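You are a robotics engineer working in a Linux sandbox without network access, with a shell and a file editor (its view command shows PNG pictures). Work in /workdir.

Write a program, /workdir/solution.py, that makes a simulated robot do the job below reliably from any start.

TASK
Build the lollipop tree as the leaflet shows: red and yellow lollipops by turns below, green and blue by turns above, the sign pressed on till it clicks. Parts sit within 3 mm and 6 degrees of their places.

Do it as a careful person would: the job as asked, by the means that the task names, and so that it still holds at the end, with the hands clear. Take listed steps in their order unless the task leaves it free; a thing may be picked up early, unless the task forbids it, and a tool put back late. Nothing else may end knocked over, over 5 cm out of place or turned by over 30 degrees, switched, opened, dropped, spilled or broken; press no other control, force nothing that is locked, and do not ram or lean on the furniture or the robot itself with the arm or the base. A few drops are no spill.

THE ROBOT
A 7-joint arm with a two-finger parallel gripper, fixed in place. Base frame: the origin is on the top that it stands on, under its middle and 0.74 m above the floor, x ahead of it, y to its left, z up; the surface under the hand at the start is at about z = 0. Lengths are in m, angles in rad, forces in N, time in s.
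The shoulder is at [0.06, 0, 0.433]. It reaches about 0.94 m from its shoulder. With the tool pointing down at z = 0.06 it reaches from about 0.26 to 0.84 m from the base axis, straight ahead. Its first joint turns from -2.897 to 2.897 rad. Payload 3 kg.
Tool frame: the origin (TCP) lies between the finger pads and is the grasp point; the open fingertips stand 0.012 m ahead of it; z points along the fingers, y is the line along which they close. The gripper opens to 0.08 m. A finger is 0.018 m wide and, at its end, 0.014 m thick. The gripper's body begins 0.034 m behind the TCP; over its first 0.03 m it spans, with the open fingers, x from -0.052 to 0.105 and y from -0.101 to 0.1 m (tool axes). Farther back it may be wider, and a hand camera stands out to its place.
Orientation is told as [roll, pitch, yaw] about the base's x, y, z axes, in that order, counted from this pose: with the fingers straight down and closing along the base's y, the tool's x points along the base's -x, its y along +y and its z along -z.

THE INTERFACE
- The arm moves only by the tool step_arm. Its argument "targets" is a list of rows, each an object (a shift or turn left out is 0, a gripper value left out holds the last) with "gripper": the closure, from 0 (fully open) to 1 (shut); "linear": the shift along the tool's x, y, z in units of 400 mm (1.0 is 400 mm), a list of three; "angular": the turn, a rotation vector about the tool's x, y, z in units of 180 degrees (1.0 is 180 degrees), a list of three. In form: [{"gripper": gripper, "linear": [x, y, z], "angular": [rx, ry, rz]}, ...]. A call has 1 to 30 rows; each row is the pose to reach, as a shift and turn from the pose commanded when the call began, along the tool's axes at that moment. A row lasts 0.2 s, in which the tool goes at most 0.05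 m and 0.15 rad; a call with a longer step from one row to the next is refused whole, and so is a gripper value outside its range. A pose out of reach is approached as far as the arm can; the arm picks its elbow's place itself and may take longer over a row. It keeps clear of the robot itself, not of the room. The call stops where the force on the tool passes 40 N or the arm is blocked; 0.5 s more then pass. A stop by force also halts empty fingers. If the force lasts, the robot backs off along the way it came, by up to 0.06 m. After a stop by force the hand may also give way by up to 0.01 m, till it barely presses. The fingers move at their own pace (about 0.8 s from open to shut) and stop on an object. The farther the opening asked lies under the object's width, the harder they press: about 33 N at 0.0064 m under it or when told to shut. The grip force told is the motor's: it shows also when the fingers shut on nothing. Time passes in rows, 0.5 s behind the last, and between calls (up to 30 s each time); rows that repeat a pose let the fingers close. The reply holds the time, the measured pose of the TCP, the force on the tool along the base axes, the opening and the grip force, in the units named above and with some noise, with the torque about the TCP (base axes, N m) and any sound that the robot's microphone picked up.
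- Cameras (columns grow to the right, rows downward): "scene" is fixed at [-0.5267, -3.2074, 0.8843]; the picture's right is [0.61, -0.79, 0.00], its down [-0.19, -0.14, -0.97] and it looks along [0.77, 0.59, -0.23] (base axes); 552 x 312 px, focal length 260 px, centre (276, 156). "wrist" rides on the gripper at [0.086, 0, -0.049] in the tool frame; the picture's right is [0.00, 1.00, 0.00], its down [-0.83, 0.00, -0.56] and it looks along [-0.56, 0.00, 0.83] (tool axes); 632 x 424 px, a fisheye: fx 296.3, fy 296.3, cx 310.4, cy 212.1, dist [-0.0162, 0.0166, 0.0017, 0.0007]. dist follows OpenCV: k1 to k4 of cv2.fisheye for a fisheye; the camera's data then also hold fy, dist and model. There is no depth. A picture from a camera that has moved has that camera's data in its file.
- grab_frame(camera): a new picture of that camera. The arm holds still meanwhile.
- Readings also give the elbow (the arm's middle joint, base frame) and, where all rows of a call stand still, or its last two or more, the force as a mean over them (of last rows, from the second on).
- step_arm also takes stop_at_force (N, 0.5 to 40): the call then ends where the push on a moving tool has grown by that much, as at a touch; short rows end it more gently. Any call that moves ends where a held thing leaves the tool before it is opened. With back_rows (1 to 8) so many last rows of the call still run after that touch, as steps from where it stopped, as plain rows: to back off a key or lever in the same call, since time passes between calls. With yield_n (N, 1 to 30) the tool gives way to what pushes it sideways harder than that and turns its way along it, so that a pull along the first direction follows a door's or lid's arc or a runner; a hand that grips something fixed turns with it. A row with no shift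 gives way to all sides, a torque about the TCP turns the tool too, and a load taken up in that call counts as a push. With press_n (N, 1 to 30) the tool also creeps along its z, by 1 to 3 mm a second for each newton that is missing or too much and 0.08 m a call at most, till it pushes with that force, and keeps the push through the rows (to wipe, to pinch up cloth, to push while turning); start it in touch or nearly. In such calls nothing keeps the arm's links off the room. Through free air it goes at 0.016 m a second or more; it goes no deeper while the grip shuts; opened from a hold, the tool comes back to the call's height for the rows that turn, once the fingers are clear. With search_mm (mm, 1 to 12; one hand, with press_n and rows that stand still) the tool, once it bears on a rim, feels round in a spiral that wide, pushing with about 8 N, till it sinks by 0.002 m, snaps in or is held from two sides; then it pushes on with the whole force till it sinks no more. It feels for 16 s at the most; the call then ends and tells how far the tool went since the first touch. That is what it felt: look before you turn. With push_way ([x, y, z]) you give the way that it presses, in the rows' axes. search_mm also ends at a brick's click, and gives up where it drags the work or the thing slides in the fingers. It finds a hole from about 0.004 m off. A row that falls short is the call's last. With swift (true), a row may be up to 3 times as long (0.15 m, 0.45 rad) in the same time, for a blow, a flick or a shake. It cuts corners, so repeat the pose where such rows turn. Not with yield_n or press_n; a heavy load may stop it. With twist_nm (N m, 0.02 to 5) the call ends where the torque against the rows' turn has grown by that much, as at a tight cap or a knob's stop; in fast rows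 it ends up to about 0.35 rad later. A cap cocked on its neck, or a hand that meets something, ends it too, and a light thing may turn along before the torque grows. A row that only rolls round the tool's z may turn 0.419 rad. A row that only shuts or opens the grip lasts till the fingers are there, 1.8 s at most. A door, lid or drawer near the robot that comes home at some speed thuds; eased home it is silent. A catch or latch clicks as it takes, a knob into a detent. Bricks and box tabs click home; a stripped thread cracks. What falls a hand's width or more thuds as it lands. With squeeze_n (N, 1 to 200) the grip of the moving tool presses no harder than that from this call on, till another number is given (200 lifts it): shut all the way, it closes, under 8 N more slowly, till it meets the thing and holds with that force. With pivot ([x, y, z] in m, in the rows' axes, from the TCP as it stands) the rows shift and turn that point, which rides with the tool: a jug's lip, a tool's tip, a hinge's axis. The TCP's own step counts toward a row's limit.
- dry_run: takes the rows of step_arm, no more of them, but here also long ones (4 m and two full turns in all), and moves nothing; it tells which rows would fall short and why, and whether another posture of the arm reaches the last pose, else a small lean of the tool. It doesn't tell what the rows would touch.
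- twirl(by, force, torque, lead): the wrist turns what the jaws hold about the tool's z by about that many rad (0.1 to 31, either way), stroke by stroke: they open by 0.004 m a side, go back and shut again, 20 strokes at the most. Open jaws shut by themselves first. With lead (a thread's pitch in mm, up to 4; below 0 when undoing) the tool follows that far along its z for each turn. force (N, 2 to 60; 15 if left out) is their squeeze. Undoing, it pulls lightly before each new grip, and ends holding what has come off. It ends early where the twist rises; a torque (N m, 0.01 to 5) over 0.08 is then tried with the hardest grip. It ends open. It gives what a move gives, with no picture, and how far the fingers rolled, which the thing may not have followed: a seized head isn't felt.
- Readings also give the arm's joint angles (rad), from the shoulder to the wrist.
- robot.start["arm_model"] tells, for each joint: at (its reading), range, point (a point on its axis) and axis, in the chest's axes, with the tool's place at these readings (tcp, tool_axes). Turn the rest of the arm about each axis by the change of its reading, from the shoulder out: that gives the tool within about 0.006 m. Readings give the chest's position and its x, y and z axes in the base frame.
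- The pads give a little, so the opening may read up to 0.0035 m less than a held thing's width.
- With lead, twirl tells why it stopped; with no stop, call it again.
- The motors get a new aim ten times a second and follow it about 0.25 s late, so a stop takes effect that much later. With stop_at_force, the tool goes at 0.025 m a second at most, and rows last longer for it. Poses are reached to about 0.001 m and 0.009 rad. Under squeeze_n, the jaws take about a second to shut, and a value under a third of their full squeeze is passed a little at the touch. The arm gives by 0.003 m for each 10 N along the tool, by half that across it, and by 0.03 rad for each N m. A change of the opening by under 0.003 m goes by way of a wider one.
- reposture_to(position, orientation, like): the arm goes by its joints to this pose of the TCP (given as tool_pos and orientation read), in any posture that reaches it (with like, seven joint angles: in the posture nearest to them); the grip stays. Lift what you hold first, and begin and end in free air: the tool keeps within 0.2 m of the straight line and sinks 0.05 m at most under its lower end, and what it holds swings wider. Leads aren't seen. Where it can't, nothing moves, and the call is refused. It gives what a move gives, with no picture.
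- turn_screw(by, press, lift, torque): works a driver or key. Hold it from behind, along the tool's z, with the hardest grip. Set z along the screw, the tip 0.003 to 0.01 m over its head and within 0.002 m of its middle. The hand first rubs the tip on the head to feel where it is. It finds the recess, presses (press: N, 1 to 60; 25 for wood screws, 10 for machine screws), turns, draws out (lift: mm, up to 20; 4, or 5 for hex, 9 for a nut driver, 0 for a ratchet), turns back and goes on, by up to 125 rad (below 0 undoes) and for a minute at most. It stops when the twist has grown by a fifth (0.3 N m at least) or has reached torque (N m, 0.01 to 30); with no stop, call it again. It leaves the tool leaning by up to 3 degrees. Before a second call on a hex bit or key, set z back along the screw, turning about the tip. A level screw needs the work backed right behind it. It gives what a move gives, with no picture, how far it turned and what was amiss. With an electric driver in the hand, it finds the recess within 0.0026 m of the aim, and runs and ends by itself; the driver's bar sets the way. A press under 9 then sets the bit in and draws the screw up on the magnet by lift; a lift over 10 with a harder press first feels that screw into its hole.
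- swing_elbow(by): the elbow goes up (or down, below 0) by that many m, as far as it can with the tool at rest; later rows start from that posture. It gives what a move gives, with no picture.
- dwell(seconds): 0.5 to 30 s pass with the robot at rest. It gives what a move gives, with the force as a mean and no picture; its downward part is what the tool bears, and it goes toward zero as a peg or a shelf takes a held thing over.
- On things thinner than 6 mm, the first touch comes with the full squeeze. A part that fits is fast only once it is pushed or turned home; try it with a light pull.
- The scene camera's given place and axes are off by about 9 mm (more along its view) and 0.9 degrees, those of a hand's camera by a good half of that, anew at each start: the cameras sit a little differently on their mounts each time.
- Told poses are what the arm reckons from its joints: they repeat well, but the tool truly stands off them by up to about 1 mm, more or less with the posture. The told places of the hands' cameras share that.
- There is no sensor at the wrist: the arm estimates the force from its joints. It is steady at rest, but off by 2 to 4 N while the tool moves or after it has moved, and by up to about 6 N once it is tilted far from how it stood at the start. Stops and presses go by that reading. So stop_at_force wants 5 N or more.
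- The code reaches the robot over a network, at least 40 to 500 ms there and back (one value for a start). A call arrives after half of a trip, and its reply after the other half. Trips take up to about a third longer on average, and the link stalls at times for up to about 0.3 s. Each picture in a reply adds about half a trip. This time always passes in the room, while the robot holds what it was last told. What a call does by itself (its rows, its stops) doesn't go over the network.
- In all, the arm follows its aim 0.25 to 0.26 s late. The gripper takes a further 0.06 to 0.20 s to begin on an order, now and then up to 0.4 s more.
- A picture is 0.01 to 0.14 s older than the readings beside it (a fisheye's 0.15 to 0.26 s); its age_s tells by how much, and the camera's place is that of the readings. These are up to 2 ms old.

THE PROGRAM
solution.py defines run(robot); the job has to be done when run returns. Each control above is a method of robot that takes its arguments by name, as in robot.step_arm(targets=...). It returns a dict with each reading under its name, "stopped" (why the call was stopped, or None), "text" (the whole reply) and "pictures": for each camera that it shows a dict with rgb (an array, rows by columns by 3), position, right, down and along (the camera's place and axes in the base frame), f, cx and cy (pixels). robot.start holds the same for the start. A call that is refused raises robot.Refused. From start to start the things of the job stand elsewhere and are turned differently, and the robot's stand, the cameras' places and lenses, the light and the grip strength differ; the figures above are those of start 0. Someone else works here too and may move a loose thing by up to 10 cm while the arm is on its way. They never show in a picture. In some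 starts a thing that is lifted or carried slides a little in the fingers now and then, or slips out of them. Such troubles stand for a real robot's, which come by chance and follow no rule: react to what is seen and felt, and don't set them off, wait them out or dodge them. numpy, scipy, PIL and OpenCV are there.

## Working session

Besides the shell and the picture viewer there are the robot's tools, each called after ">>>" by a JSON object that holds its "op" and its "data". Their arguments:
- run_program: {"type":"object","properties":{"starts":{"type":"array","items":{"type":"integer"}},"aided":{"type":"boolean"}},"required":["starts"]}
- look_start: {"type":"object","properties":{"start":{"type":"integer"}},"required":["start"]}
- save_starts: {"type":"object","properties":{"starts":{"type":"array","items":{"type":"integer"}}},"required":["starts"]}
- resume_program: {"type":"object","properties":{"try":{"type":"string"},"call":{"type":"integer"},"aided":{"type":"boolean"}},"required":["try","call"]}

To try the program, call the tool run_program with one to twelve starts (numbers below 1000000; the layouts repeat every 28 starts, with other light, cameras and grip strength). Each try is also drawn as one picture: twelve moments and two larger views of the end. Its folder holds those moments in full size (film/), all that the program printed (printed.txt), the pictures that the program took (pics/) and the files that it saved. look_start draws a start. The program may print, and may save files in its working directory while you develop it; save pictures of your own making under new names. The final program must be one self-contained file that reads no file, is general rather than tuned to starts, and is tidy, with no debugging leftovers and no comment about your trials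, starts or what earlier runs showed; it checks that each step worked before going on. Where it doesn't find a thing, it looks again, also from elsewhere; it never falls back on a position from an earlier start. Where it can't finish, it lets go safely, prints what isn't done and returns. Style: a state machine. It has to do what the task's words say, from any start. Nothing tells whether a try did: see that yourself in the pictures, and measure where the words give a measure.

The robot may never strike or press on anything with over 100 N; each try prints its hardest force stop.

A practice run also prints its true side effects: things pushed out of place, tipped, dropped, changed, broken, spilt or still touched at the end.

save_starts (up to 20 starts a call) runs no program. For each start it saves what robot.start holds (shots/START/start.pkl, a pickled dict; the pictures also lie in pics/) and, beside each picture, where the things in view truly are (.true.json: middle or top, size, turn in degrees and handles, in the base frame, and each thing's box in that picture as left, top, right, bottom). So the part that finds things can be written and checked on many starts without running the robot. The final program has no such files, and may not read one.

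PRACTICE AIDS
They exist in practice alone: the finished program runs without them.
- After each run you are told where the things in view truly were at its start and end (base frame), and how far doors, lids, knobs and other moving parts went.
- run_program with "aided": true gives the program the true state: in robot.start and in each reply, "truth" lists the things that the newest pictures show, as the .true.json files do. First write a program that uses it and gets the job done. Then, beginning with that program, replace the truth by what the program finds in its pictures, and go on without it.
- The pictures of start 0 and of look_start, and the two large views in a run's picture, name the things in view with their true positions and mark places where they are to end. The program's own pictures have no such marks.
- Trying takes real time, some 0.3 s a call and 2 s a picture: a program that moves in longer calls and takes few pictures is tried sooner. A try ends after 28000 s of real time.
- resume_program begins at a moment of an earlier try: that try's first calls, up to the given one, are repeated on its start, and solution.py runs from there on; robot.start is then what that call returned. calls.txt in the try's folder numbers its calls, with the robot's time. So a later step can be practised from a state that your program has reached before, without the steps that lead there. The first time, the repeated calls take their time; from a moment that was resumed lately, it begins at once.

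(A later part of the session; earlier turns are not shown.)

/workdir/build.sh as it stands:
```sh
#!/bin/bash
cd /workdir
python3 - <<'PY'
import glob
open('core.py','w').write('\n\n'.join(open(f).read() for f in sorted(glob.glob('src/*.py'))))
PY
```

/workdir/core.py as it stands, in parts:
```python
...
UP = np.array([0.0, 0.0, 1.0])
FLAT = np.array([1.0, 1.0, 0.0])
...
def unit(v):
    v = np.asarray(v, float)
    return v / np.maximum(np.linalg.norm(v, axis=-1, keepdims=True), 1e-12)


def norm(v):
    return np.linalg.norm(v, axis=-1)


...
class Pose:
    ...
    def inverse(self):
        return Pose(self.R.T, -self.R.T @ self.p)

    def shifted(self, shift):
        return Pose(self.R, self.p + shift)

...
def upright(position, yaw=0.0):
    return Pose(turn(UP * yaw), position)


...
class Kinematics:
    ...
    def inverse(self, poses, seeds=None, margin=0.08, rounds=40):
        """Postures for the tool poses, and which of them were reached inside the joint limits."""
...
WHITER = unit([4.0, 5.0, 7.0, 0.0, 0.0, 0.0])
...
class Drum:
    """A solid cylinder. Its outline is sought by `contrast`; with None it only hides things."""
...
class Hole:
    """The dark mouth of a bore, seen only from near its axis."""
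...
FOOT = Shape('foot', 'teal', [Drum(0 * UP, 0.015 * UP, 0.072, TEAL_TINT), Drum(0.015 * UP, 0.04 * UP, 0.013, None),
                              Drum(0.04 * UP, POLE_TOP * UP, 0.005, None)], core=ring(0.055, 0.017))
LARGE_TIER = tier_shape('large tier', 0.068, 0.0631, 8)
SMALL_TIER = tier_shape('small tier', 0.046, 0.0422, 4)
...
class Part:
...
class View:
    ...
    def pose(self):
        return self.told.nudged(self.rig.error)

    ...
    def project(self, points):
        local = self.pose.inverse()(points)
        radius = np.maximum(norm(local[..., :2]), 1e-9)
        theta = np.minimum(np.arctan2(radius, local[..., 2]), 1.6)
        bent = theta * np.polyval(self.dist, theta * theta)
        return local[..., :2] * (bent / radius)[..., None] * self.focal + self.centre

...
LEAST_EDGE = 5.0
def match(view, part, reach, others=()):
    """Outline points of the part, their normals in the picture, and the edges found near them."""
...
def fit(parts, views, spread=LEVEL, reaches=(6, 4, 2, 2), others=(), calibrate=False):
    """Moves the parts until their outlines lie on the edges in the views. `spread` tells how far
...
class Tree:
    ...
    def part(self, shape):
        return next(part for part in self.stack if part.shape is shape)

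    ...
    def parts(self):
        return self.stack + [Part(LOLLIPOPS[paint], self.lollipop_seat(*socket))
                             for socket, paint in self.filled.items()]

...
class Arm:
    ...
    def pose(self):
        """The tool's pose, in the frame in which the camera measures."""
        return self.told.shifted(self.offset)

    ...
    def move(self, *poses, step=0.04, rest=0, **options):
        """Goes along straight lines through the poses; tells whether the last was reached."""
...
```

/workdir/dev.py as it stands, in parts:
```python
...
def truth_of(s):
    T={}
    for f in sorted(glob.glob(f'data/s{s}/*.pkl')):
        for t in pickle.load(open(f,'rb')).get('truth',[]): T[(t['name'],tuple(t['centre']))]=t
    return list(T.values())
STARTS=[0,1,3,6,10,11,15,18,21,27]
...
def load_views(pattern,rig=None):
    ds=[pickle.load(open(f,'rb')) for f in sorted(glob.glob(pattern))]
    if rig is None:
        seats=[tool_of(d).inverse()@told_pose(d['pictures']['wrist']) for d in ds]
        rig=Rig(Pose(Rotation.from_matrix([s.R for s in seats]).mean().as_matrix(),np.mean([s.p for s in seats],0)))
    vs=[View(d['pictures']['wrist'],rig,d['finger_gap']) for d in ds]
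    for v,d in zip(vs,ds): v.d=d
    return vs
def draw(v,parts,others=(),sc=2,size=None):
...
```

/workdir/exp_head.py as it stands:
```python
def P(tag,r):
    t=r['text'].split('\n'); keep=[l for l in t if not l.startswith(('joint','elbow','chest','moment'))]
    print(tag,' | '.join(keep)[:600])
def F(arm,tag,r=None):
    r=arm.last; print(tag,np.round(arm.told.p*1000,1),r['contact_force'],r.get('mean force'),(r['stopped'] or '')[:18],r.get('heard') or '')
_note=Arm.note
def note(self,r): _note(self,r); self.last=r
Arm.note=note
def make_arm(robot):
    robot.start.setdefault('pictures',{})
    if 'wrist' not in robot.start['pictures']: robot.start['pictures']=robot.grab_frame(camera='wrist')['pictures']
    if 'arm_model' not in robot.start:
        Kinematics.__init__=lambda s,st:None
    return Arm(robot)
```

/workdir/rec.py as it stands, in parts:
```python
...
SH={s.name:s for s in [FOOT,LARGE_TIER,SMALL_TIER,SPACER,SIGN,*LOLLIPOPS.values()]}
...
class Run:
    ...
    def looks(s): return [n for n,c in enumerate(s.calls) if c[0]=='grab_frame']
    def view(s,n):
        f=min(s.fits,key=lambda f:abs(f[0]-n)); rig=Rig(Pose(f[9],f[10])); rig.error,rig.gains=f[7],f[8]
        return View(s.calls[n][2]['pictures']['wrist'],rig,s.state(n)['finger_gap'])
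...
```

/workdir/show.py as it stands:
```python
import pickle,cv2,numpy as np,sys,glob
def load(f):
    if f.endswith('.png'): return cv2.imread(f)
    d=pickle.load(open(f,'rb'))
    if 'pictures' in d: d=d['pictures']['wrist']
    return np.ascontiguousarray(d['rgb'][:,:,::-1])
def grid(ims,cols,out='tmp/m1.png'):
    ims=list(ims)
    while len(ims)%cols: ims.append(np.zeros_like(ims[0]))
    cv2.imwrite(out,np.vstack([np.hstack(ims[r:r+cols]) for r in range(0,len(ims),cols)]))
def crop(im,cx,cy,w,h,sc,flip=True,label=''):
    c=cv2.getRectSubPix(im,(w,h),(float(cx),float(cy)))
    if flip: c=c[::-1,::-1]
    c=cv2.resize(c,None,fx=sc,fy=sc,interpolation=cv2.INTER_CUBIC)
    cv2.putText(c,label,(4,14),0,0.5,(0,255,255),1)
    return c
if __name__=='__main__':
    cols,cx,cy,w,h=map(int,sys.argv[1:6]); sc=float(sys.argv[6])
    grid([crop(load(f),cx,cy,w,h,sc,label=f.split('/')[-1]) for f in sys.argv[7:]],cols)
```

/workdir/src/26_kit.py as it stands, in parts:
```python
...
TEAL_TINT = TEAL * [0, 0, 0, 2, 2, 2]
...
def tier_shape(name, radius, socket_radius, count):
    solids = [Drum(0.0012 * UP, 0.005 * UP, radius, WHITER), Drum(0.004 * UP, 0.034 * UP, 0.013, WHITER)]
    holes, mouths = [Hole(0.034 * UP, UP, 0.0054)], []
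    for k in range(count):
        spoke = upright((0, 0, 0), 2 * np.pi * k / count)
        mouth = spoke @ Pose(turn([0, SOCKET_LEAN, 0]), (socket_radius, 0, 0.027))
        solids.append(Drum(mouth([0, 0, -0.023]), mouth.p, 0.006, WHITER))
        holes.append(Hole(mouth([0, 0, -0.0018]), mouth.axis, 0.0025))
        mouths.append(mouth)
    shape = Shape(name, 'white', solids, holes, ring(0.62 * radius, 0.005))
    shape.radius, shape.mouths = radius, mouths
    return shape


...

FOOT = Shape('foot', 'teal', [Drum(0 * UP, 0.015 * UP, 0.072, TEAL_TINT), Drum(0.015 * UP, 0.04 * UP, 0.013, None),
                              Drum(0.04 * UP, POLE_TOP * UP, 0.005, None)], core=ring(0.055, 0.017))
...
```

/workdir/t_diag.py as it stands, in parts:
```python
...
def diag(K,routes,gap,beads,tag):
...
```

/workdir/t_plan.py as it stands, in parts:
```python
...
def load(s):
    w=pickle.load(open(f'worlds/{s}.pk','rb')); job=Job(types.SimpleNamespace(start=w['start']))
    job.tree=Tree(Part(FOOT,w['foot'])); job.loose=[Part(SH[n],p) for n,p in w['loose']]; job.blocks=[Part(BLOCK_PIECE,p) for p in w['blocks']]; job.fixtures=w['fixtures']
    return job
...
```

>>> {"op": "resume_program", "data": {"try": "013_start2", "call": 73}}

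```text
start 2: the program ran to its end; ended at 136 s after 22 calls; force stops 0; side effects: lt spacer is still touched; picture: runs/015_start2/film.png
truly, at the start (base frame, m): tree foot middle [0.531, -0.127, 0.093], turned 154.0 degrees; large lollipop middle [0.638, -0.536, 0.055], turned 105.0 degrees; large lollipop middle [0.28, 0.022, 0.055], turned -174.0 degrees; large lollipop middle [0.577, -0.502, 0.055], turned -175.0 degrees; large lollipop middle [0.291, -0.045, 0.055], turned -94.0 degrees; large lollipop middle [0.212, 0.009, 0.055], turned -54.0 degrees; large lollipop middle [0.613, -0.443, 0.055], turned -55.0 degrees; large lollipop middle [0.32, -0.004, 0.055], turned 26.0 degrees; large lollipop middle [0.589, -0.549, 0.055], turned 25.0 degrees; large tier middle [0.725, -0.277, 0.017], turned 163.0 degrees; large lollipop middle [0.24, 0.051, 0.055], turned 146.0 degrees; large lollipop middle [0.625, -0.491, 0.055], turned 145.0 degrees; large lollipop middle [0.565, -0.456, 0.055], turned -175.0 degrees; large lollipop middle [0.252, -0.018, 0.055], turned -94.0 degrees; small tier middle [0.47, 0.032, 0.017], turned 135.0 degrees; spacer tube middle [0.36, 0.082, 0.034], turned 114.0 degrees
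truly, at the end (base frame, m): tree foot middle [0.531, -0.127, 0.093], turned 154.0 degrees; large lollipop middle [0.638, -0.536, 0.055], turned 105.0 degrees; large lollipop middle [0.28, 0.022, 0.055], turned -174.0 degrees; large lollipop middle [0.577, -0.502, 0.055], turned -175.0 degrees; large lollipop middle [0.291, -0.045, 0.055], turned -94.0 degrees; large lollipop middle [0.212, 0.009, 0.055], turned -54.0 degrees; large lollipop middle [0.613, -0.443, 0.055], turned -55.0 degrees; large lollipop middle [0.32, -0.004, 0.055], turned 26.0 degrees; large lollipop middle [0.589, -0.549, 0.055], turned 25.0 degrees; large tier middle [0.531, -0.126, 0.057], turned -36.0 degrees; large lollipop middle [0.24, 0.051, 0.055], turned 146.0 degrees; large lollipop middle [0.625, -0.491, 0.055], turned 145.0 degrees; large lollipop middle [0.565, -0.456, 0.055], turned -175.0 degrees; large lollipop middle [0.252, -0.018, 0.055], turned -94.0 degrees; small tier middle [0.47, 0.032, 0.017], turned 135.0 degrees; spacer tube middle [0.533, -0.127, 0.214], turned 103.0 degrees
(-2, 0) [ 527.7 -126.5  212.9] [2.1, -2.5, 2.5] None  
(-1, 0) [ 528.4 -126.5  211.3] [-1.6, 0.2, 1.8] None  
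(0, 0) [ 529.3 -126.6  222.8] [-2.3, -1.2, 2.3] None stopped in row 7:  
(1, 0) [ 530.8 -126.1  224.2] [-1.4, -0.4, 1.7] None stopped in row 7:  
(2, 0) [ 532.2 -127.   225. ] [-1.6, 0.4, 1.0] None stopped in row 6:  
(0, 1) [ 528.7 -125.9  222.4] [-2.1, -1.8, 1.1] None stopped in row 8:  
(0, -1) [ 529.3 -127.3  223.1] [-2.1, -0.9, 2.2] None stopped in row 7:
```

```bash
cd /workdir; cat core.py exp_head.py > solution.py; cat >> solution.py <<'E'
def run(robot):
    arm=make_arm(robot); e=arm.pose
    for dx,dy in ((0,0),(-1,0),(1,0),(-1.7,0),(1.7,0),(-2.5,0),(2.5,0),(0,1),(0,-1),(0,1.7),(0,-1.7)):
        s=e.shifted(np.array([dx,dy,0])/1000)
        arm.move(s,rest=1)
        arm.move(s.shifted(-0.02*UP),step=0.002,stop_at_force=6); F(arm,(dx,dy))
        arm.move(s)
E
```

```text
(no output)
```

>>> {"op": "resume_program", "data": {"try": "013_start2", "call": 47}}

```text
start 2: the program ran to its end; ended at 120 s after 34 calls; force stops 0; side effects: lt low is still touched; picture: runs/016_start2/film.png
truly, at the start (base frame, m): tree foot middle [0.531, -0.127, 0.093], turned 154.0 degrees; large lollipop middle [0.638, -0.536, 0.055], turned 105.0 degrees; large lollipop middle [0.28, 0.022, 0.055], turned -174.0 degrees; large lollipop middle [0.577, -0.502, 0.055], turned -175.0 degrees; large lollipop middle [0.291, -0.045, 0.055], turned -94.0 degrees; large lollipop middle [0.212, 0.009, 0.055], turned -54.0 degrees; large lollipop middle [0.613, -0.443, 0.055], turned -55.0 degrees; large lollipop middle [0.32, -0.004, 0.055], turned 26.0 degrees; large lollipop middle [0.589, -0.549, 0.055], turned 25.0 degrees; large tier middle [0.725, -0.277, 0.017], turned 163.0 degrees; large lollipop middle [0.24, 0.051, 0.055], turned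 146.0 degrees; large lollipop middle [0.625, -0.491, 0.055], turned 145.0 degrees; large lollipop middle [0.565, -0.456, 0.055], turned -175.0 degrees; large lollipop middle [0.252, -0.018, 0.055], turned -94.0 degrees; small tier middle [0.47, 0.032, 0.017], turned 135.0 degrees; spacer tube middle [0.36, 0.082, 0.034], turned 114.0 degrees
truly, at the end (base frame, m): tree foot middle [0.531, -0.127, 0.093], turned 154.0 degrees; large lollipop middle [0.638, -0.536, 0.055], turned 105.0 degrees; large lollipop middle [0.577, -0.502, 0.055], turned -175.0 degrees; large lollipop middle [0.613, -0.443, 0.055], turned -55.0 degrees; large lollipop middle [0.589, -0.549, 0.055], turned 25.0 degrees; large tier middle [0.531, -0.129, 0.208], turned -35.0 degrees; large lollipop middle [0.625, -0.491, 0.055], turned 145.0 degrees; large lollipop middle [0.565, -0.456, 0.055], turned -175.0 degrees; large lollipop middle [0.252, -0.018, 0.055], turned -94.0 degrees; small tier middle [0.47, 0.032, 0.017], turned 135.0 degrees; spacer tube middle [0.36, 0.082, 0.034], turned 114.0 degrees; swirl sign middle [0.331, 0.146, 0.051], turned 174.0 degrees; leaflet middle [0.264, -0.33, 0.133], turned 121.0 degrees; lollipop block middle [0.266, 0.003, 0.015], turned 146.0 degrees; peg board middle [0.346, 0.114, 0.013], turned 114.0 degrees; lollipop block middle [0.601, -0.496, 0.015], turned 105.0 degrees
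(0, 0) [ 530.8 -126.2  205.8] [0.1, 0.3, 0.1] None  
(-1, 0) [ 530.1 -126.5  205.6] [-0.2, -0.2, 0.0] None  
(1, 0) [ 532.3 -126.9  217.7] [-1.2, -0.1, 0.3] None stopped in row 7:  
(-1.7, 0) [ 529.8 -126.2  205.6] [1.3, -1.5, -0.1] None  
(1.7, 0) [ 533.4 -127.1  219.2] [-1.9, 0.1, 0.5] None stopped in row 6:  
(-2.5, 0) [ 529.7 -126.5  205.9] [1.6, -2.9, 0.7] None  
(2.5, 0) [ 534.5 -126.4  219.4] [-1.3, -0.7, 2.0] None stopped in row 6:  
(0, 1) [ 530.6 -126.   206.2] [-2.6, -1.9, -0.2] None  
(0, -1) [ 530.9 -127.2  215.7] [-2.1, 0.9, -1.1] None stopped in row 7:  
(0, 1.7) [ 530.7 -126.   206.4] [-3.0, -3.2, 1.5] None  
(0, -1.7) [ 531.1 -127.9  217.6] [-0.4, 0.5, 0.3] None stopped in row 6:
```

```bash
cd /workdir; python3 rec.py 013 2 1.3 60,0,510,424 42 44 46 33
```

```text
(no output)
```

View /workdir/tmp/m1.png

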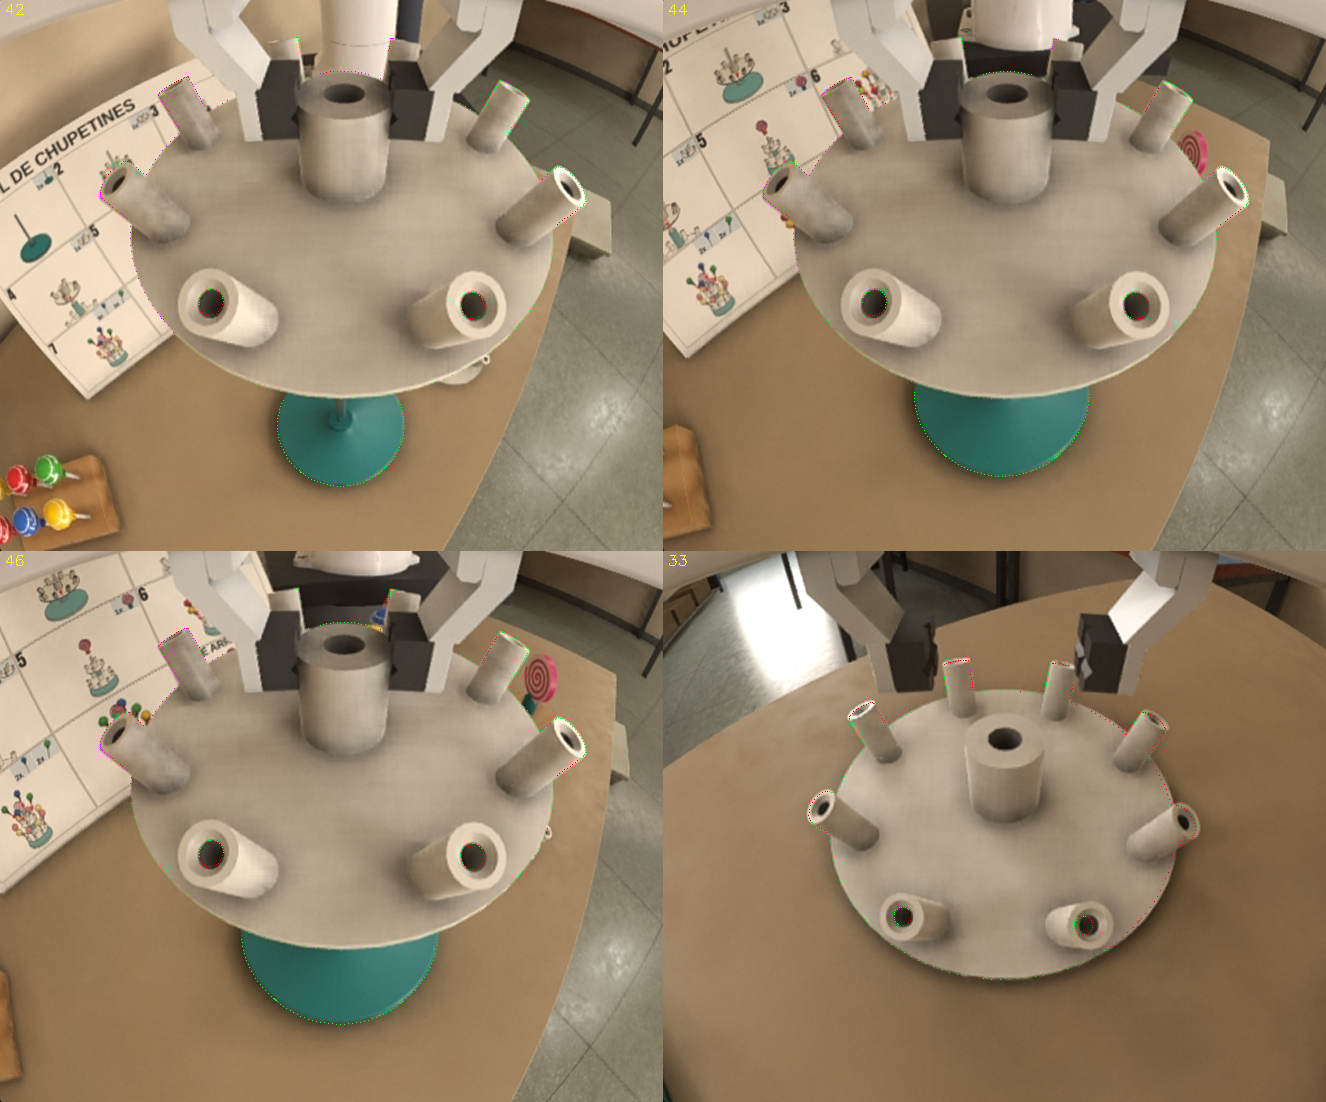

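```bash
cd /workdir; cat geomfit.py | head -50; python3 - <<'E'
from dev import *
for t in truth_of(0):
    if 'lollipop' not in t['name'] or 'block' in t['name']: print({k:v for k,v in t.items() if k not in('box',)})
print([t for t in truth_of(0) if t['name']=='large lollipop'][0])
E
```

```text
from core import *
import pickle,glob,show
def drum_outline(c,ax,L,r,eye,nc=48,ns=6):
    ax=unit(ax); e1=unit(np.cross(ax,[0.31,0.2,0.9]) if abs(ax[2])<0.999 else np.cross(ax,[1,0,0])); e2=np.cross(ax,e1)
    a=np.arange(nc)*2*np.pi/nc; rad=np.cos(a)[:,None]*e1+np.sin(a)[:,None]*e2; tan=np.cross(ax,rad)
    P=[];T=[];O=[];V=[]
    for h,s in((0,-1),(L,1)):
        p=c+ax*h+r*rad; v=eye-p
        cap=(v@ax)*s>0; side=(v*rad).sum(1)>0
        P.append(p);T.append(tan);O.append(rad+s*ax);V.append(cap!=side)
    v=eye-c; v=v-ax*(v@ax); d=norm(v); u=v/d; w=np.cross(ax,u); k=min(r/d,1)
    for s in(-1,1):
        o=u*k+s*w*np.sqrt(1-k*k); hs=(np.arange(ns)+0.5)/ns*L
        P.append(c+o*r+hs[:,None]*ax);T.append(np.tile(ax,(ns,1)));O.append(np.tile(o,(ns,1)));V.append(np.full(ns,k<1))
    return [np.concatenate(x) for x in(P,T,O,V)]
def hole_outline(c,ax,r,eye,nc=16):
    ax=unit(ax); e1=unit(np.cross(ax,[0.31,0.2,0.9]) if abs(ax[2])<0.999 else np.cross(ax,[1,0,0])); e2=np.cross(ax,e1)
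    a=np.arange(nc)*2*np.pi/nc; rad=np.cos(a)[:,None]*e1+np.sin(a)[:,None]*e2
    return [c+r*rad,np.cross(ax,rad),-rad,np.full(nc,unit(eye-c)@ax>0.7)]
def hits(drums,P,D,t0,t1,shrink):
    hit=np.zeros(len(P),bool)
    for c,ax,L,r in drums:
        ax=unit(ax); q=P-c; h=q@ax; dh=D@ax; dh=np.where(abs(dh)<1e-9,1e-9,dh)
        qr=q-h[:,None]*ax; dr=D-dh[:,None]*ax
        A=np.maximum((dr*dr).sum(1),1e-12);B=(qr*dr).sum(1);C=(qr*qr).sum(1)-(r-shrink)**2
        disc=B*B-A*C; s=np.sqrt(np.maximum(disc,0))
        ta=(shrink-h)/dh; tb=(L-shrink-h)/dh
        lo=np.maximum(np.maximum((-B-s)/A,np.minimum(ta,tb)),t0); hi=np.minimum(np.minimum((-B+s)/A,np.maximum(ta,tb)),t1)
        hit|=(disc>0)&(hi>lo)
    return hit
def search(v,px,nrm,w,rng):
    ts=np.arange(-rng-2,rng+2.01,0.5); tg=nrm[:,::-1]*[1,-1]
    prof=sum(v.sample(px[:,None]+ts[None,:,None]*nrm[:,None]+k*tg[:,None]) for k in(-1,0,1))/3
    g=ndimage.gaussian_filter1d(prof,1.4,axis=1,order=1)*2
    s=np.maximum(-(g*w[:,None]).sum(2),0); un=norm(w)==0; s[un]=norm(g[un])/1.7
    sc=s*np.exp(-0.5*(ts/rng)**2); pk=(s[:,1:-1]>=s[:,:-2])&(s[:,1:-1]>=s[:,2:]); sc=sc[:,1:-1]*pk
    i=sc.argmax(1)+1; n=np.arange(len(px)); a,b,c=s[n,i-1],s[n,i],s[n,i+1]
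    off=ts[i]+0.25*(a-c)/np.minimum(a-2*b+c,-1e-6)
    return off,b*(sc.max(1)>0)
LUM=np.array([.3,.4,.3])
def tier(P,pre,n,eye):
    g=lambda k:P[pre+k] if pre+k in P else P[k]
    o=np.array([g('x'),g('y'),P['z0']])
    drums=[(o+UP*g('b0'),UP,g('th')-g('b0'),g('R')),(o+UP*0.002,UP,g('H')-0.002,g('hr'))]; holes=[(o+UP*g('H'),UP,g('bore'))]
    for k in range(n):
        hd=heading(g('yaw')+k*2*np.pi/n); ax=hd*np.sin(g('tilt'))+UP*np.cos(g('tilt')); top=o+hd*g('sr')+UP*g('sz')
        drums.append((top-ax*0.022,ax,0.022,g('so'))); holes.append((top-ax*g('rec'),ax,g('si')))
    out=[]
    for j,d in enumerate(drums):
        x=drum_outline(*d,eye,nc=64 if j==0 else 24,ns=1 if j==0 else 8); m=len(x[0])
{'name': 'tree foot', 'centre': [0.492, 0.076, 0.093], 'size': [0.144, 0.144, 0.185], 'yaw': 13.0, 'tilt': 0, 'foot_top_z': [0.0, 0.185]}
{'name': 'large tier', 'centre': [0.262, 0.004, 0.017], 'size': [0.138, 0.138, 0.034], 'yaw': -18.0, 'tilt': 0, 'foot_top_z': [0.0, 0.034]}
{'name': 'small tier', 'centre': [0.665, -0.045, 0.017], 'size': [0.096, 0.096, 0.034], 'yaw': -10.0, 'tilt': 0, 'foot_top_z': [0.0, 0.034]}
{'name': 'spacer tube', 'centre': [0.839, -0.059, 0.034], 'size': [0.022, 0.022, 0.044], 'yaw': 2.0, 'tilt': 0, 'foot_top_z': [0.012, 0.056]}
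{'name': 'swirl sign', 'centre': [0.909, -0.056, 0.051], 'size': [0.056, 0.019, 0.078], 'yaw': 62.0, 'tilt': 0, 'foot_top_z': [0.012, 0.09]}
{'name': 'lollipop block', 'centre': [0.698, 0.117, 0.015], 'size': [0.144, 0.096, 0.03], 'yaw': 29.0, 'tilt': 0, 'foot_top_z': [0.0, 0.03]}
{'name': 'leaflet', 'centre': [0.64, 0.347, 0.133], 'size': [0.42, 0.193, 0.265], 'yaw': 4.0, 'tilt': 0, 'foot_top_z': [0.0, 0.265]}
{'name': 'large lollipop', 'centre': [0.21, 0.161, 0.055], 'size': [0.032, 0.031, 0.1], 'yaw': 14.0, 'tilt': 0, 'foot_top_z': [0.005, 0.105]}
```

```bash
cd /workdir; python3 - <<'E'
from rec import *
R=Run('013'); ims=[]
for n,(x,y,w,h) in ((9,(0,0,0,0)),(12,(0,0,0,0))):
    v=R.view(n); f=Part(FOOT,upright((0.5307,-0.1258,0)))
    for pt,s in (((0.5307,-0.1258,0.01),190),((0.5307,-0.1258,0.185),60)):
        c=v.project(np.array(pt)); im=v.rgb[:,:,::-1].astype(np.uint8)
        x0,y0=int(c[0]-s/2),int(c[1]-s/2)
        im=cv2.copyMakeBorder(im,200,200,200,200,0)[y0+200:y0+200+s,x0+200:x0+200+s]
        ims.append(np.ascontiguousarray(cv2.resize(im,(570,570),interpolation=cv2.INTER_CUBIC)[::-1,::-1]))
show.grid(ims,2)
E
```

```text
(no output)
```

View /workdir/tmp/m1.png

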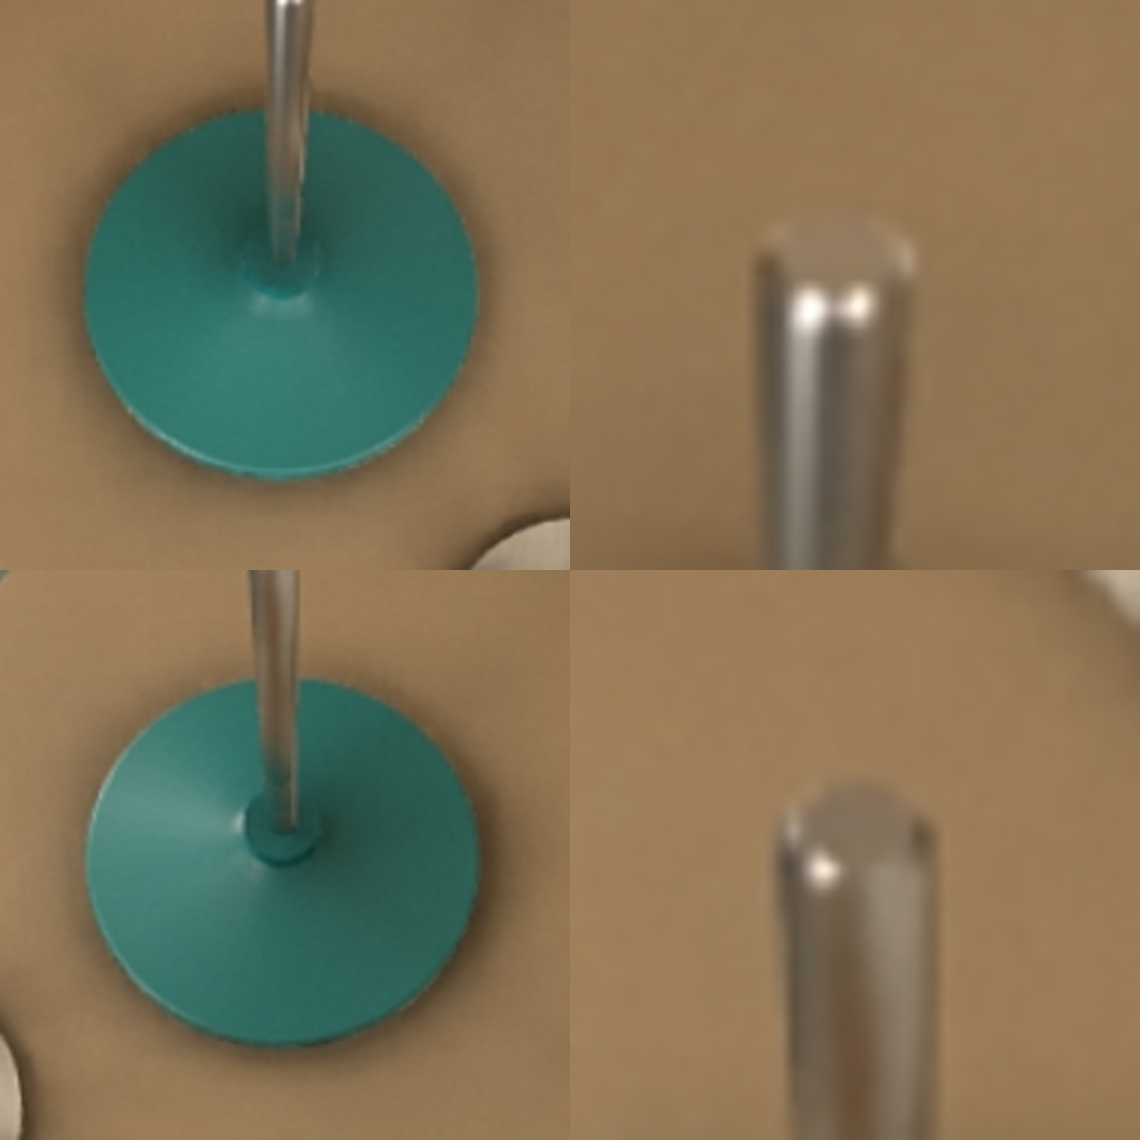

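```bash
cd /workdir; cat > t_dims.py <<'E'
from rec import *
import core
mm=lambda p:np.round(np.array(p)*1000,2)
def feats(part,pts):
    """local displacement per dimension parameter for outline points"""
    L=part.pose.inverse()(pts); sh=part.shape; F={}
    def add(name,i,v): F.setdefault(name,np.zeros((len(L),3)))[i]=v
    n=sh.name[0]
    for i,p in enumerate(L):
        best=None
        for k,s in enumerate(sh.solids+sh.holes):
            c=s.start if isinstance(s,Drum) else s.centre
            h=(p-c)@s.axis; r=p-c-h*s.axis; e=abs(norm(r)-s.radius)+max(0,-h,h-getattr(s,'length',0))
            if best is None or e<best[0]: best=(e,k,s,h,unit(r))
        e,k,s,h,r=best
        if isinstance(s,Hole):
            if k==len(sh.solids): add('bore r',i,r); add('hub top',i,UP)
            else: add('hole r',i,r); add('hole rec',i,s.axis); add(n+' sock R',i,unit(s.centre*FLAT)); add('sock z',i,UP)
        elif sh is FOOT:
            if k==0:
                if h<1e-6: add('foot r0',i,r)
                else: add('foot r1',i,r); add('foot h',i,UP)
            else: add('pole r',i,r)
        elif k==0:
            add(n+' disc r',i,r); add('disc z0' if h<1e-6 else 'disc z1',i,UP)
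        elif k==1:
            add('hub r',i,r)
            if h>s.length-1e-6: add('hub top',i,UP)
        else:
            add('sock r',i,r); add(n+' sock R',i,unit(s.start*FLAT)); add('sock z',i,UP)
    return {k:v@part.pose.R.T for k,v in F.items()}
def rows_of(view,part,others,reach=2):
    pts,nrm,off,st=match(view,part,reach,others)
    if len(pts)<5: return None
    px=view.project(pts); slope=np.stack([np.sum((view.project(pts+1e-5*w)-px)*nrm,1)/1e-5 for w in np.eye(3)],1)
    return pts,slope,off,np.clip(st/LEAST_EDGE-0.7,0,2)/2
def survey(s):
    if isinstance(s,str):
        R=Run(s); vs=[R.view(n) for n in R.looks()[1:9]]
        for v in vs: v.rig=vs[0].rig
        s=int(R.dir.split('start')[1])%28
    else: vs=load_views(f'data/s{s}/v*.pkl')
    w=pickle.load(open(f'worlds/{s}.pk','rb')); P=[Part(FOOT,w['foot'])]+[Part(SH[n],p) for n,p in w['loose'] if 'tier' in n]
    vs[0].rig.error=np.zeros(6); fit(P[:1],vs,reaches=(12,8,5,3),calibrate=True); fit(P,vs,reaches=(4,3,2,2),calibrate=True)
    return vs,P
if __name__=='__main__':
    cols={}; prior={}; data=[]
    def col(n,sig): 
        prior[n]=sig; return cols.setdefault(n,len(cols))
    for s in STARTS+['013']:
        vs,P=survey(s)
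        for vi,v in enumerate(vs):
            for p in P:
                r=rows_of(v,p,P)
                if r is None: continue
                pts,slope,off,w=r; J={}
                for a in range(2): J[col((s,p.shape.name,a),.01)]=slope[:,a]
                J[col((s,p.shape.name,'yaw'),.1)]=np.cross(pts-p.pose.p,slope)[:,2]
                a=-slope@v.pose.R; b=-np.cross(pts-v.pose.p,slope)@v.pose.R
                for k in range(3):
                    J[col((s,'cam',k),.006)]=a[:,k]; J[col((s,'cam',3+k),.012)]=b[:,k]
                    J[col((s,'base',k),.0005)]=-slope[:,k]; J[col((s,'base',3+k),.001)]=-np.cross(pts-v.pose.p,slope)[:,k]
                    J[col((s,'view',vi,k),.0002)]=a[:,k]; J[col((s,'view',vi,3+k),.0005)]=b[:,k]
                F=feats(p,pts)
                for n,d in F.items(): J[col(n,.002)]=np.sum(d*slope,1)
                hole=norm(F.get('hole r',0*pts))+norm(F.get('bore r',0*pts))>0
                J[col((s,'px',p.shape.paint),.3)]=np.where(hole,-1.0,1.0)
                data.append((J,off,w))
    import scipy.sparse as sp
    I=[];K=[];X=[];n=0
    for J,off,w in data:
        for c,v in J.items(): I.append(np.arange(n,n+len(off)));K.append(np.full(len(off),c));X.append(v)
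        n+=len(off)
    A=sp.csr_matrix((np.concatenate(X),(np.concatenate(I),np.concatenate(K)))); y=np.concatenate([d[1] for d in data]); w=np.concatenate([d[2] for d in data])
    Pm=np.diag([prior[k]**-2. for k in cols]); x=np.zeros(len(cols))
    for sc in (1,.7,.5,.4,.4):
        W=A.T.multiply(w/(1+((y-A@x)/sc)**2)**1.5/0.3**2/4).tocsr(); H=(W@A).toarray()+Pm; x=np.linalg.solve(H,W@y)
    sd=np.sqrt(np.diag(np.linalg.inv(H)))
    print('median abs res',np.median(np.abs(y)[w>.5]),np.median(np.abs(y-A@x)[w>.5]))
    print({k:f'{x[c]*1e3:.2f}+-{sd[c]*1e3:.2f}' for k,c in cols.items() if isinstance(k,str)})
    for s in STARTS+['013']: print(s,'cam',mm([x[cols[s,'cam',k]] for k in range(6)]),'base',mm([x[cols[s,'base',k]] for k in range(6)]),'px',[round(x[cols[s,'px',p]],2) for p in('teal','white')],'view',mm(np.std([[x[cols[s,'view',v,k]] for k in range(6)] for v in range(8) if (s,'view',v,0) in cols],0)))
E
OMP_NUM_THREADS=2 python3 t_dims.py
```

```text
median abs res 0.2626026651487898 0.14361847689608404
{'foot r0': '0.24+-0.07', 'foot r1': '0.61+-0.06', 'foot h': '-3.98+-0.28', 'l disc r': '0.07+-0.05', 'disc z0': '0.92+-0.29', 'disc z1': '-2.64+-0.28', 'sock r': '0.13+-0.04', 'l sock R': '0.25+-0.04', 'sock z': '-1.73+-0.28', 'bore r': '-0.14+-0.04', 'hub top': '-2.53+-0.28', 'hole r': '0.40+-0.04', 'hole rec': '0.30+-0.06', 's disc r': '-0.01+-0.04', 's sock R': '0.08+-0.04', 'hub r': '-0.42+-0.44'}
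0 cam [ 0.01 -1.52  1.32 -1.6  -0.06  0.02] base [ 0.   -0.   -0.34 -0.08  1.19  0.03] px [np.float64(-0.09), np.float64(0.14)] view [0.06 0.08 0.08 0.19 0.21 0.2 ]
1 cam [ 0.07 -1.55  1.57 -1.61 -0.16 -0.16] base [ 0.    0.   -0.48 -0.29  0.02  0.03] px [np.float64(-0.13), np.float64(0.07)] view [0.06 0.11 0.09 0.26 0.13 0.2 ]
3 cam [-0.04 -2.06  1.7  -2.56 -0.07  0.03] base [-0.    0.01 -0.09 -1.68 -0.63 -0.03] px [np.float64(-0.11), np.float64(0.04)] view [0.12 0.12 0.1  0.3  0.36 0.31]
6 cam [ 0.02 -1.26  1.26 -1.01 -0.04  0.2 ] base [-0.   -0.   -0.54  0.06 -0.26  0.  ] px [np.float64(-0.09), np.float64(0.04)] view [0.05 0.11 0.07 0.25 0.13 0.18]
10 cam [-0.15 -1.49  1.63 -1.44  0.3   0.48] base [-0.   -0.   -0.36  0.98 -0.62  0.04] px [np.float64(-0.12), np.float64(0.09)] view [0.03 0.07 0.1  0.21 0.12 0.22]
11 cam [ 0.02 -1.59  1.68 -1.66 -0.03 -0.33] base [ 0.    0.   -0.32 -0.7   0.26 -0.02] px [np.float64(-0.17), np.float64(0.12)] view [0.06 0.1  0.11 0.24 0.19 0.16]
15 cam [ 0.13 -1.42  1.77 -1.36 -0.31 -0.31] base [-0.    0.   -0.36  0.19 -0.25 -0.  ] px [np.float64(-0.24), np.float64(0.16)] view [0.04 0.09 0.08 0.23 0.1  0.15]
18 cam [ 0.02 -1.61  2.11 -1.79 -0.06  0.07] base [ 0.    0.   -0.52 -0.4   1.1   0.  ] px [np.float64(-0.28), np.float64(0.06)] view [0.07 0.12 0.07 0.36 0.18 0.16]
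21 cam [-0.17 -1.62  1.85 -1.8   0.37  1.04] base [-0.   -0.   -0.3   0.32 -0.45  0.01] px [np.float64(-0.2), np.float64(0.1)] view [0.07 0.1  0.09 0.27 0.18 0.14]
27 cam [-0.02 -1.21  1.34 -0.88 -0.02  0.79] base [ 0.    0.   -0.57 -0.66  0.11 -0.  ] px [np.float64(-0.11), np.float64(0.08)] view [0.04 0.11 0.06 0.27 0.21 0.21]
013 cam [-0.01 -2.18  2.08 -2.69 -0.04  0.24] base [-0.    0.   -0.17 -0.24 -0.46  0.04] px [np.float64(-0.23), np.float64(0.07)] view [0.08 0.09 0.12 0.21 0.28 0.31]
```

```bash
cd /workdir; python3 - <<'E'
s=open('t_dims.py').read()
s=s.replace("if h<1e-6: add('foot r0',i,r)","if h<1e-6: add('foot r0',i,r); add('foot z0',i,UP)")
s=s.replace("for n,d in F.items(): J[col(n,.002)]","for n,d in F.items(): J[col(n,1e-6 if n=='hub top' else .003)]")
s=s.replace("add(n+' disc r',i,r); add('disc z0' if h<1e-6 else 'disc z1',i,UP)","add(n+' disc r',i,r); add('disc z0' if h<1e-6 else 'disc z1',i,UP)\n            if h<1e-6: add('disc r0',i,r)")
s=s.replace("    import scipy.sparse as sp","""    for run,ns in CLOSE:
        R=Run(run)
        for n in ns:
            v=R.view(n); PP=R.parts(n)
            for p in PP:
                if p.shape not in (FOOT,LARGE_TIER,SMALL_TIER): continue
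                fit([p],[v],np.array([.003]*3+[.01,.01,.1]),others=PP)
                r=rows_of(v,p,PP)
                if r is None: continue
                pts,slope,off,w=r; J={}; b=np.cross(pts-p.pose.p,slope)
                for k in range(3): J[col((run,n,p.shape.name,k),.005)]=slope[:,k]; J[col((run,n,p.shape.name,3+k),.02)]=b[:,k]
                F=feats(p,pts)
                for nn,d in F.items(): J[col(nn,1e-6 if nn=='hub top' else .003)]=np.sum(d*slope,1)
                hole=norm(F.get('hole r',0*pts))+norm(F.get('bore r',0*pts))>0
                J[col((run,'px',p.shape.paint),.3)]=np.where(hole,-1.0,1.0)
                data.append((J,off,w))
    import scipy.sparse as sp""")
s=s.replace("if __name__=='__main__':","CLOSE=[('013',[31,33,38,42,44,46,68,70,72,83])]\nif __name__=='__main__':")
s=s.replace("'px',[round(x[cols[s,'px',p]],2) for p in('teal','white')],'view',mm(np.std([[x[cols[s,'view',v,k]] for k in range(6)] for v in range(8) if (s,'view',v,0) in cols],0)))","'px',np.round([x[cols[s,'px',p]] for p in('teal','white')],2))").replace("for s in STARTS+['013']: print","for s in STARTS[:4]+['013']: print")
open('t_dims.py','w').write(s)
E
OMP_NUM_THREADS=2 python3 t_dims.py
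```

```text
median abs res 0.2630124922873607 0.13891365675020423
{'foot r0': '0.34+-0.06', 'foot z0': '8.21+-0.39', 'foot r1': '0.33+-0.06', 'foot h': '-1.41+-0.08', 'l disc r': '-0.02+-0.04', 'disc z0': '3.74+-0.08', 'disc r0': '0.23+-0.03', 'disc z1': '0.23+-0.07', 'sock r': '0.27+-0.02', 'l sock R': '0.03+-0.03', 'sock z': '0.82+-0.06', 'bore r': '-0.28+-0.03', 'hub top': '0.00+-0.00', 'hole r': '0.20+-0.01', 'hole rec': '0.23+-0.04', 's disc r': '-0.09+-0.03', 's sock R': '0.01+-0.03', 'hub r': '1.09+-0.15'}
0 cam [-0.   -0.31  0.24 -0.94 -0.05  0.01] base [ 0.   -0.   -0.08 -0.1   1.21  0.03] px [-0.    0.03]
1 cam [ 0.05 -0.37  0.48 -0.99 -0.13 -0.18] base [ 0.    0.   -0.2  -0.27 -0.08  0.03] px [-0.04 -0.04]
3 cam [ 0.01 -0.93  0.59 -2.01 -0.12 -0.06] base [-0.    0.01  0.2  -1.61 -0.72 -0.02] px [-0.04 -0.06]
6 cam [-0.02 -0.14  0.13 -0.51  0.    0.2 ] base [-0.   -0.   -0.24 -0.05 -0.34 -0.  ] px [-0.   -0.06]
013 cam [-0.04 -0.94  0.99 -1.96 -0.02  0.36] base [-0.    0.    0.16 -0.25 -0.58  0.03] px [-0.13 -0.02]
```

```bash
cd /workdir; python3 - <<'E'
from rec import *
R=Run('013'); ims=[]
def crop(n,box,sc,ov):
    v=R.view(n); P=R.parts(n) if ov else []
    im=draw(v,P,P,sc=sc); x,y,w,h=[int(b*sc) for b in box]; return np.ascontiguousarray(im[y:y+h,x:x+w])
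ims=[crop(44,(170,190,130,110),5,0),crop(44,(170,190,130,110),5,1),crop(33,(330,230,130,110),5,0),crop(33,(330,230,130,110),5,1)]
show.grid(ims,2)
E
```

```text
(no output)
```

View /workdir/tmp/m1.png

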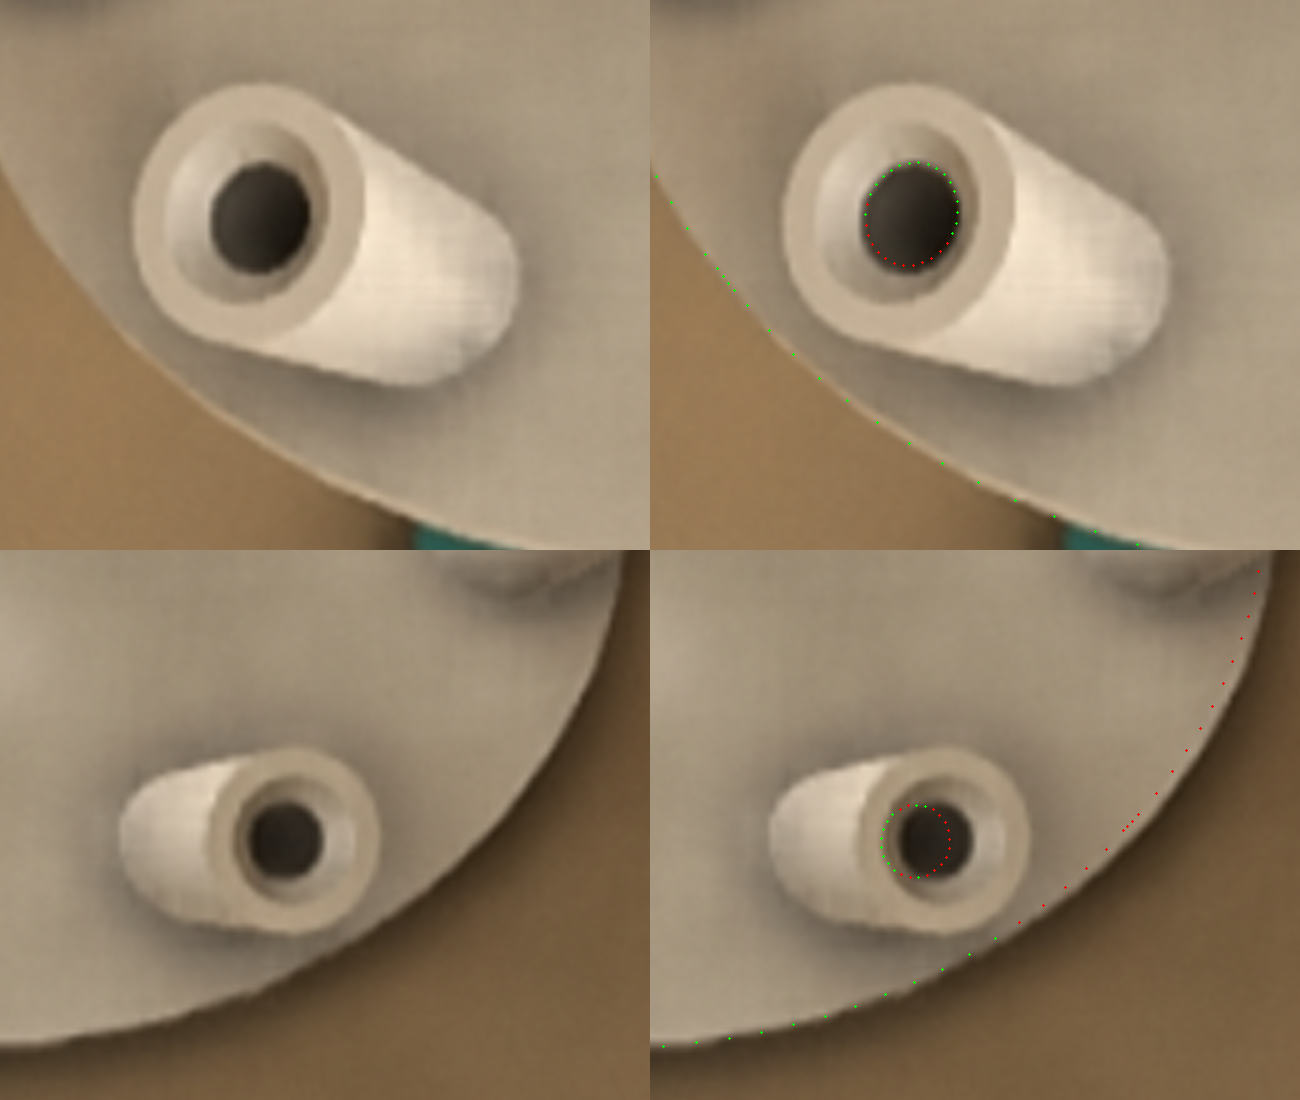

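```bash
cd /workdir; python3 - <<'E'
s=open('src/26_kit.py').read()
s=s.replace("Drum(0.0012 * UP, 0.005 * UP, radius, WHITER), Drum(0.004 * UP, 0.034 * UP, 0.013, WHITER)","Drum(0.004 * UP, 0.0052 * UP, radius, WHITER), Drum(0.005 * UP, 0.034 * UP, 0.013, WHITER)")
s=s.replace("Hole(0.034 * UP, UP, 0.0054)","Hole(0.034 * UP, UP, 0.0052)").replace("(socket_radius, 0, 0.027)","(socket_radius, 0, 0.0278)")
s=s.replace("mouth([0, 0, -0.023]), mouth.p, 0.006,","mouth([0, 0, -0.023]), mouth.p, 0.0062,").replace("mouth([0, 0, -0.0018]), mouth.axis, 0.0025","mouth([0, 0, -0.0016]), mouth.axis, 0.0027")
s=s.replace("Drum(0 * UP, 0.015 * UP, 0.072, TEAL_TINT)","Drum(0.008 * UP, 0.0136 * UP, 0.0723, TEAL_TINT)")
open('src/26_kit.py','w').write(s)
E
./build.sh; OMP_NUM_THREADS=2 python3 t_dims.py
```

```text
median abs res 0.16994964267981252 0.13776256305345053
{'foot r0': '0.06+-0.06', 'foot z0': '0.33+-0.38', 'foot r1': '0.03+-0.06', 'foot h': '-0.01+-0.08', 'l disc r': '-0.01+-0.04', 'disc z0': '0.92+-0.08', 'disc r0': '0.24+-0.03', 'disc z1': '0.04+-0.07', 'sock r': '0.08+-0.02', 'l sock R': '0.05+-0.03', 'sock z': '0.03+-0.06', 'bore r': '-0.09+-0.03', 'hub top': '0.00+-0.00', 'hole r': '0.01+-0.01', 'hole rec': '0.01+-0.04', 's disc r': '-0.08+-0.03', 's sock R': '0.02+-0.03', 'hub r': '1.10+-0.17'}
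0 cam [ 0.02  0.1  -0.08  0.09 -0.04 -0.23] base [ 0.    0.   -0.09 -0.16  1.21  0.03] px [-0.    0.02]
1 cam [ 0.05  0.11  0.14  0.16 -0.12 -0.53] base [ 0.    0.   -0.22 -0.2  -0.11  0.03] px [-0.04 -0.05]
3 cam [ 0.01 -0.47  0.42 -0.82 -0.09 -0.18] base [-0.    0.01  0.23 -1.54 -0.8  -0.02] px [-0.03 -0.07]
6 cam [-0.03  0.31 -0.07  0.52  0.06 -0.08] base [-0.   -0.   -0.23 -0.05 -0.39 -0.  ] px [-0.   -0.07]
013 cam [ 0.05 -0.49  0.5  -0.81 -0.13  0.06] base [-0.    0.    0.17 -0.14 -0.66  0.03] px [-0.12 -0.03]
```

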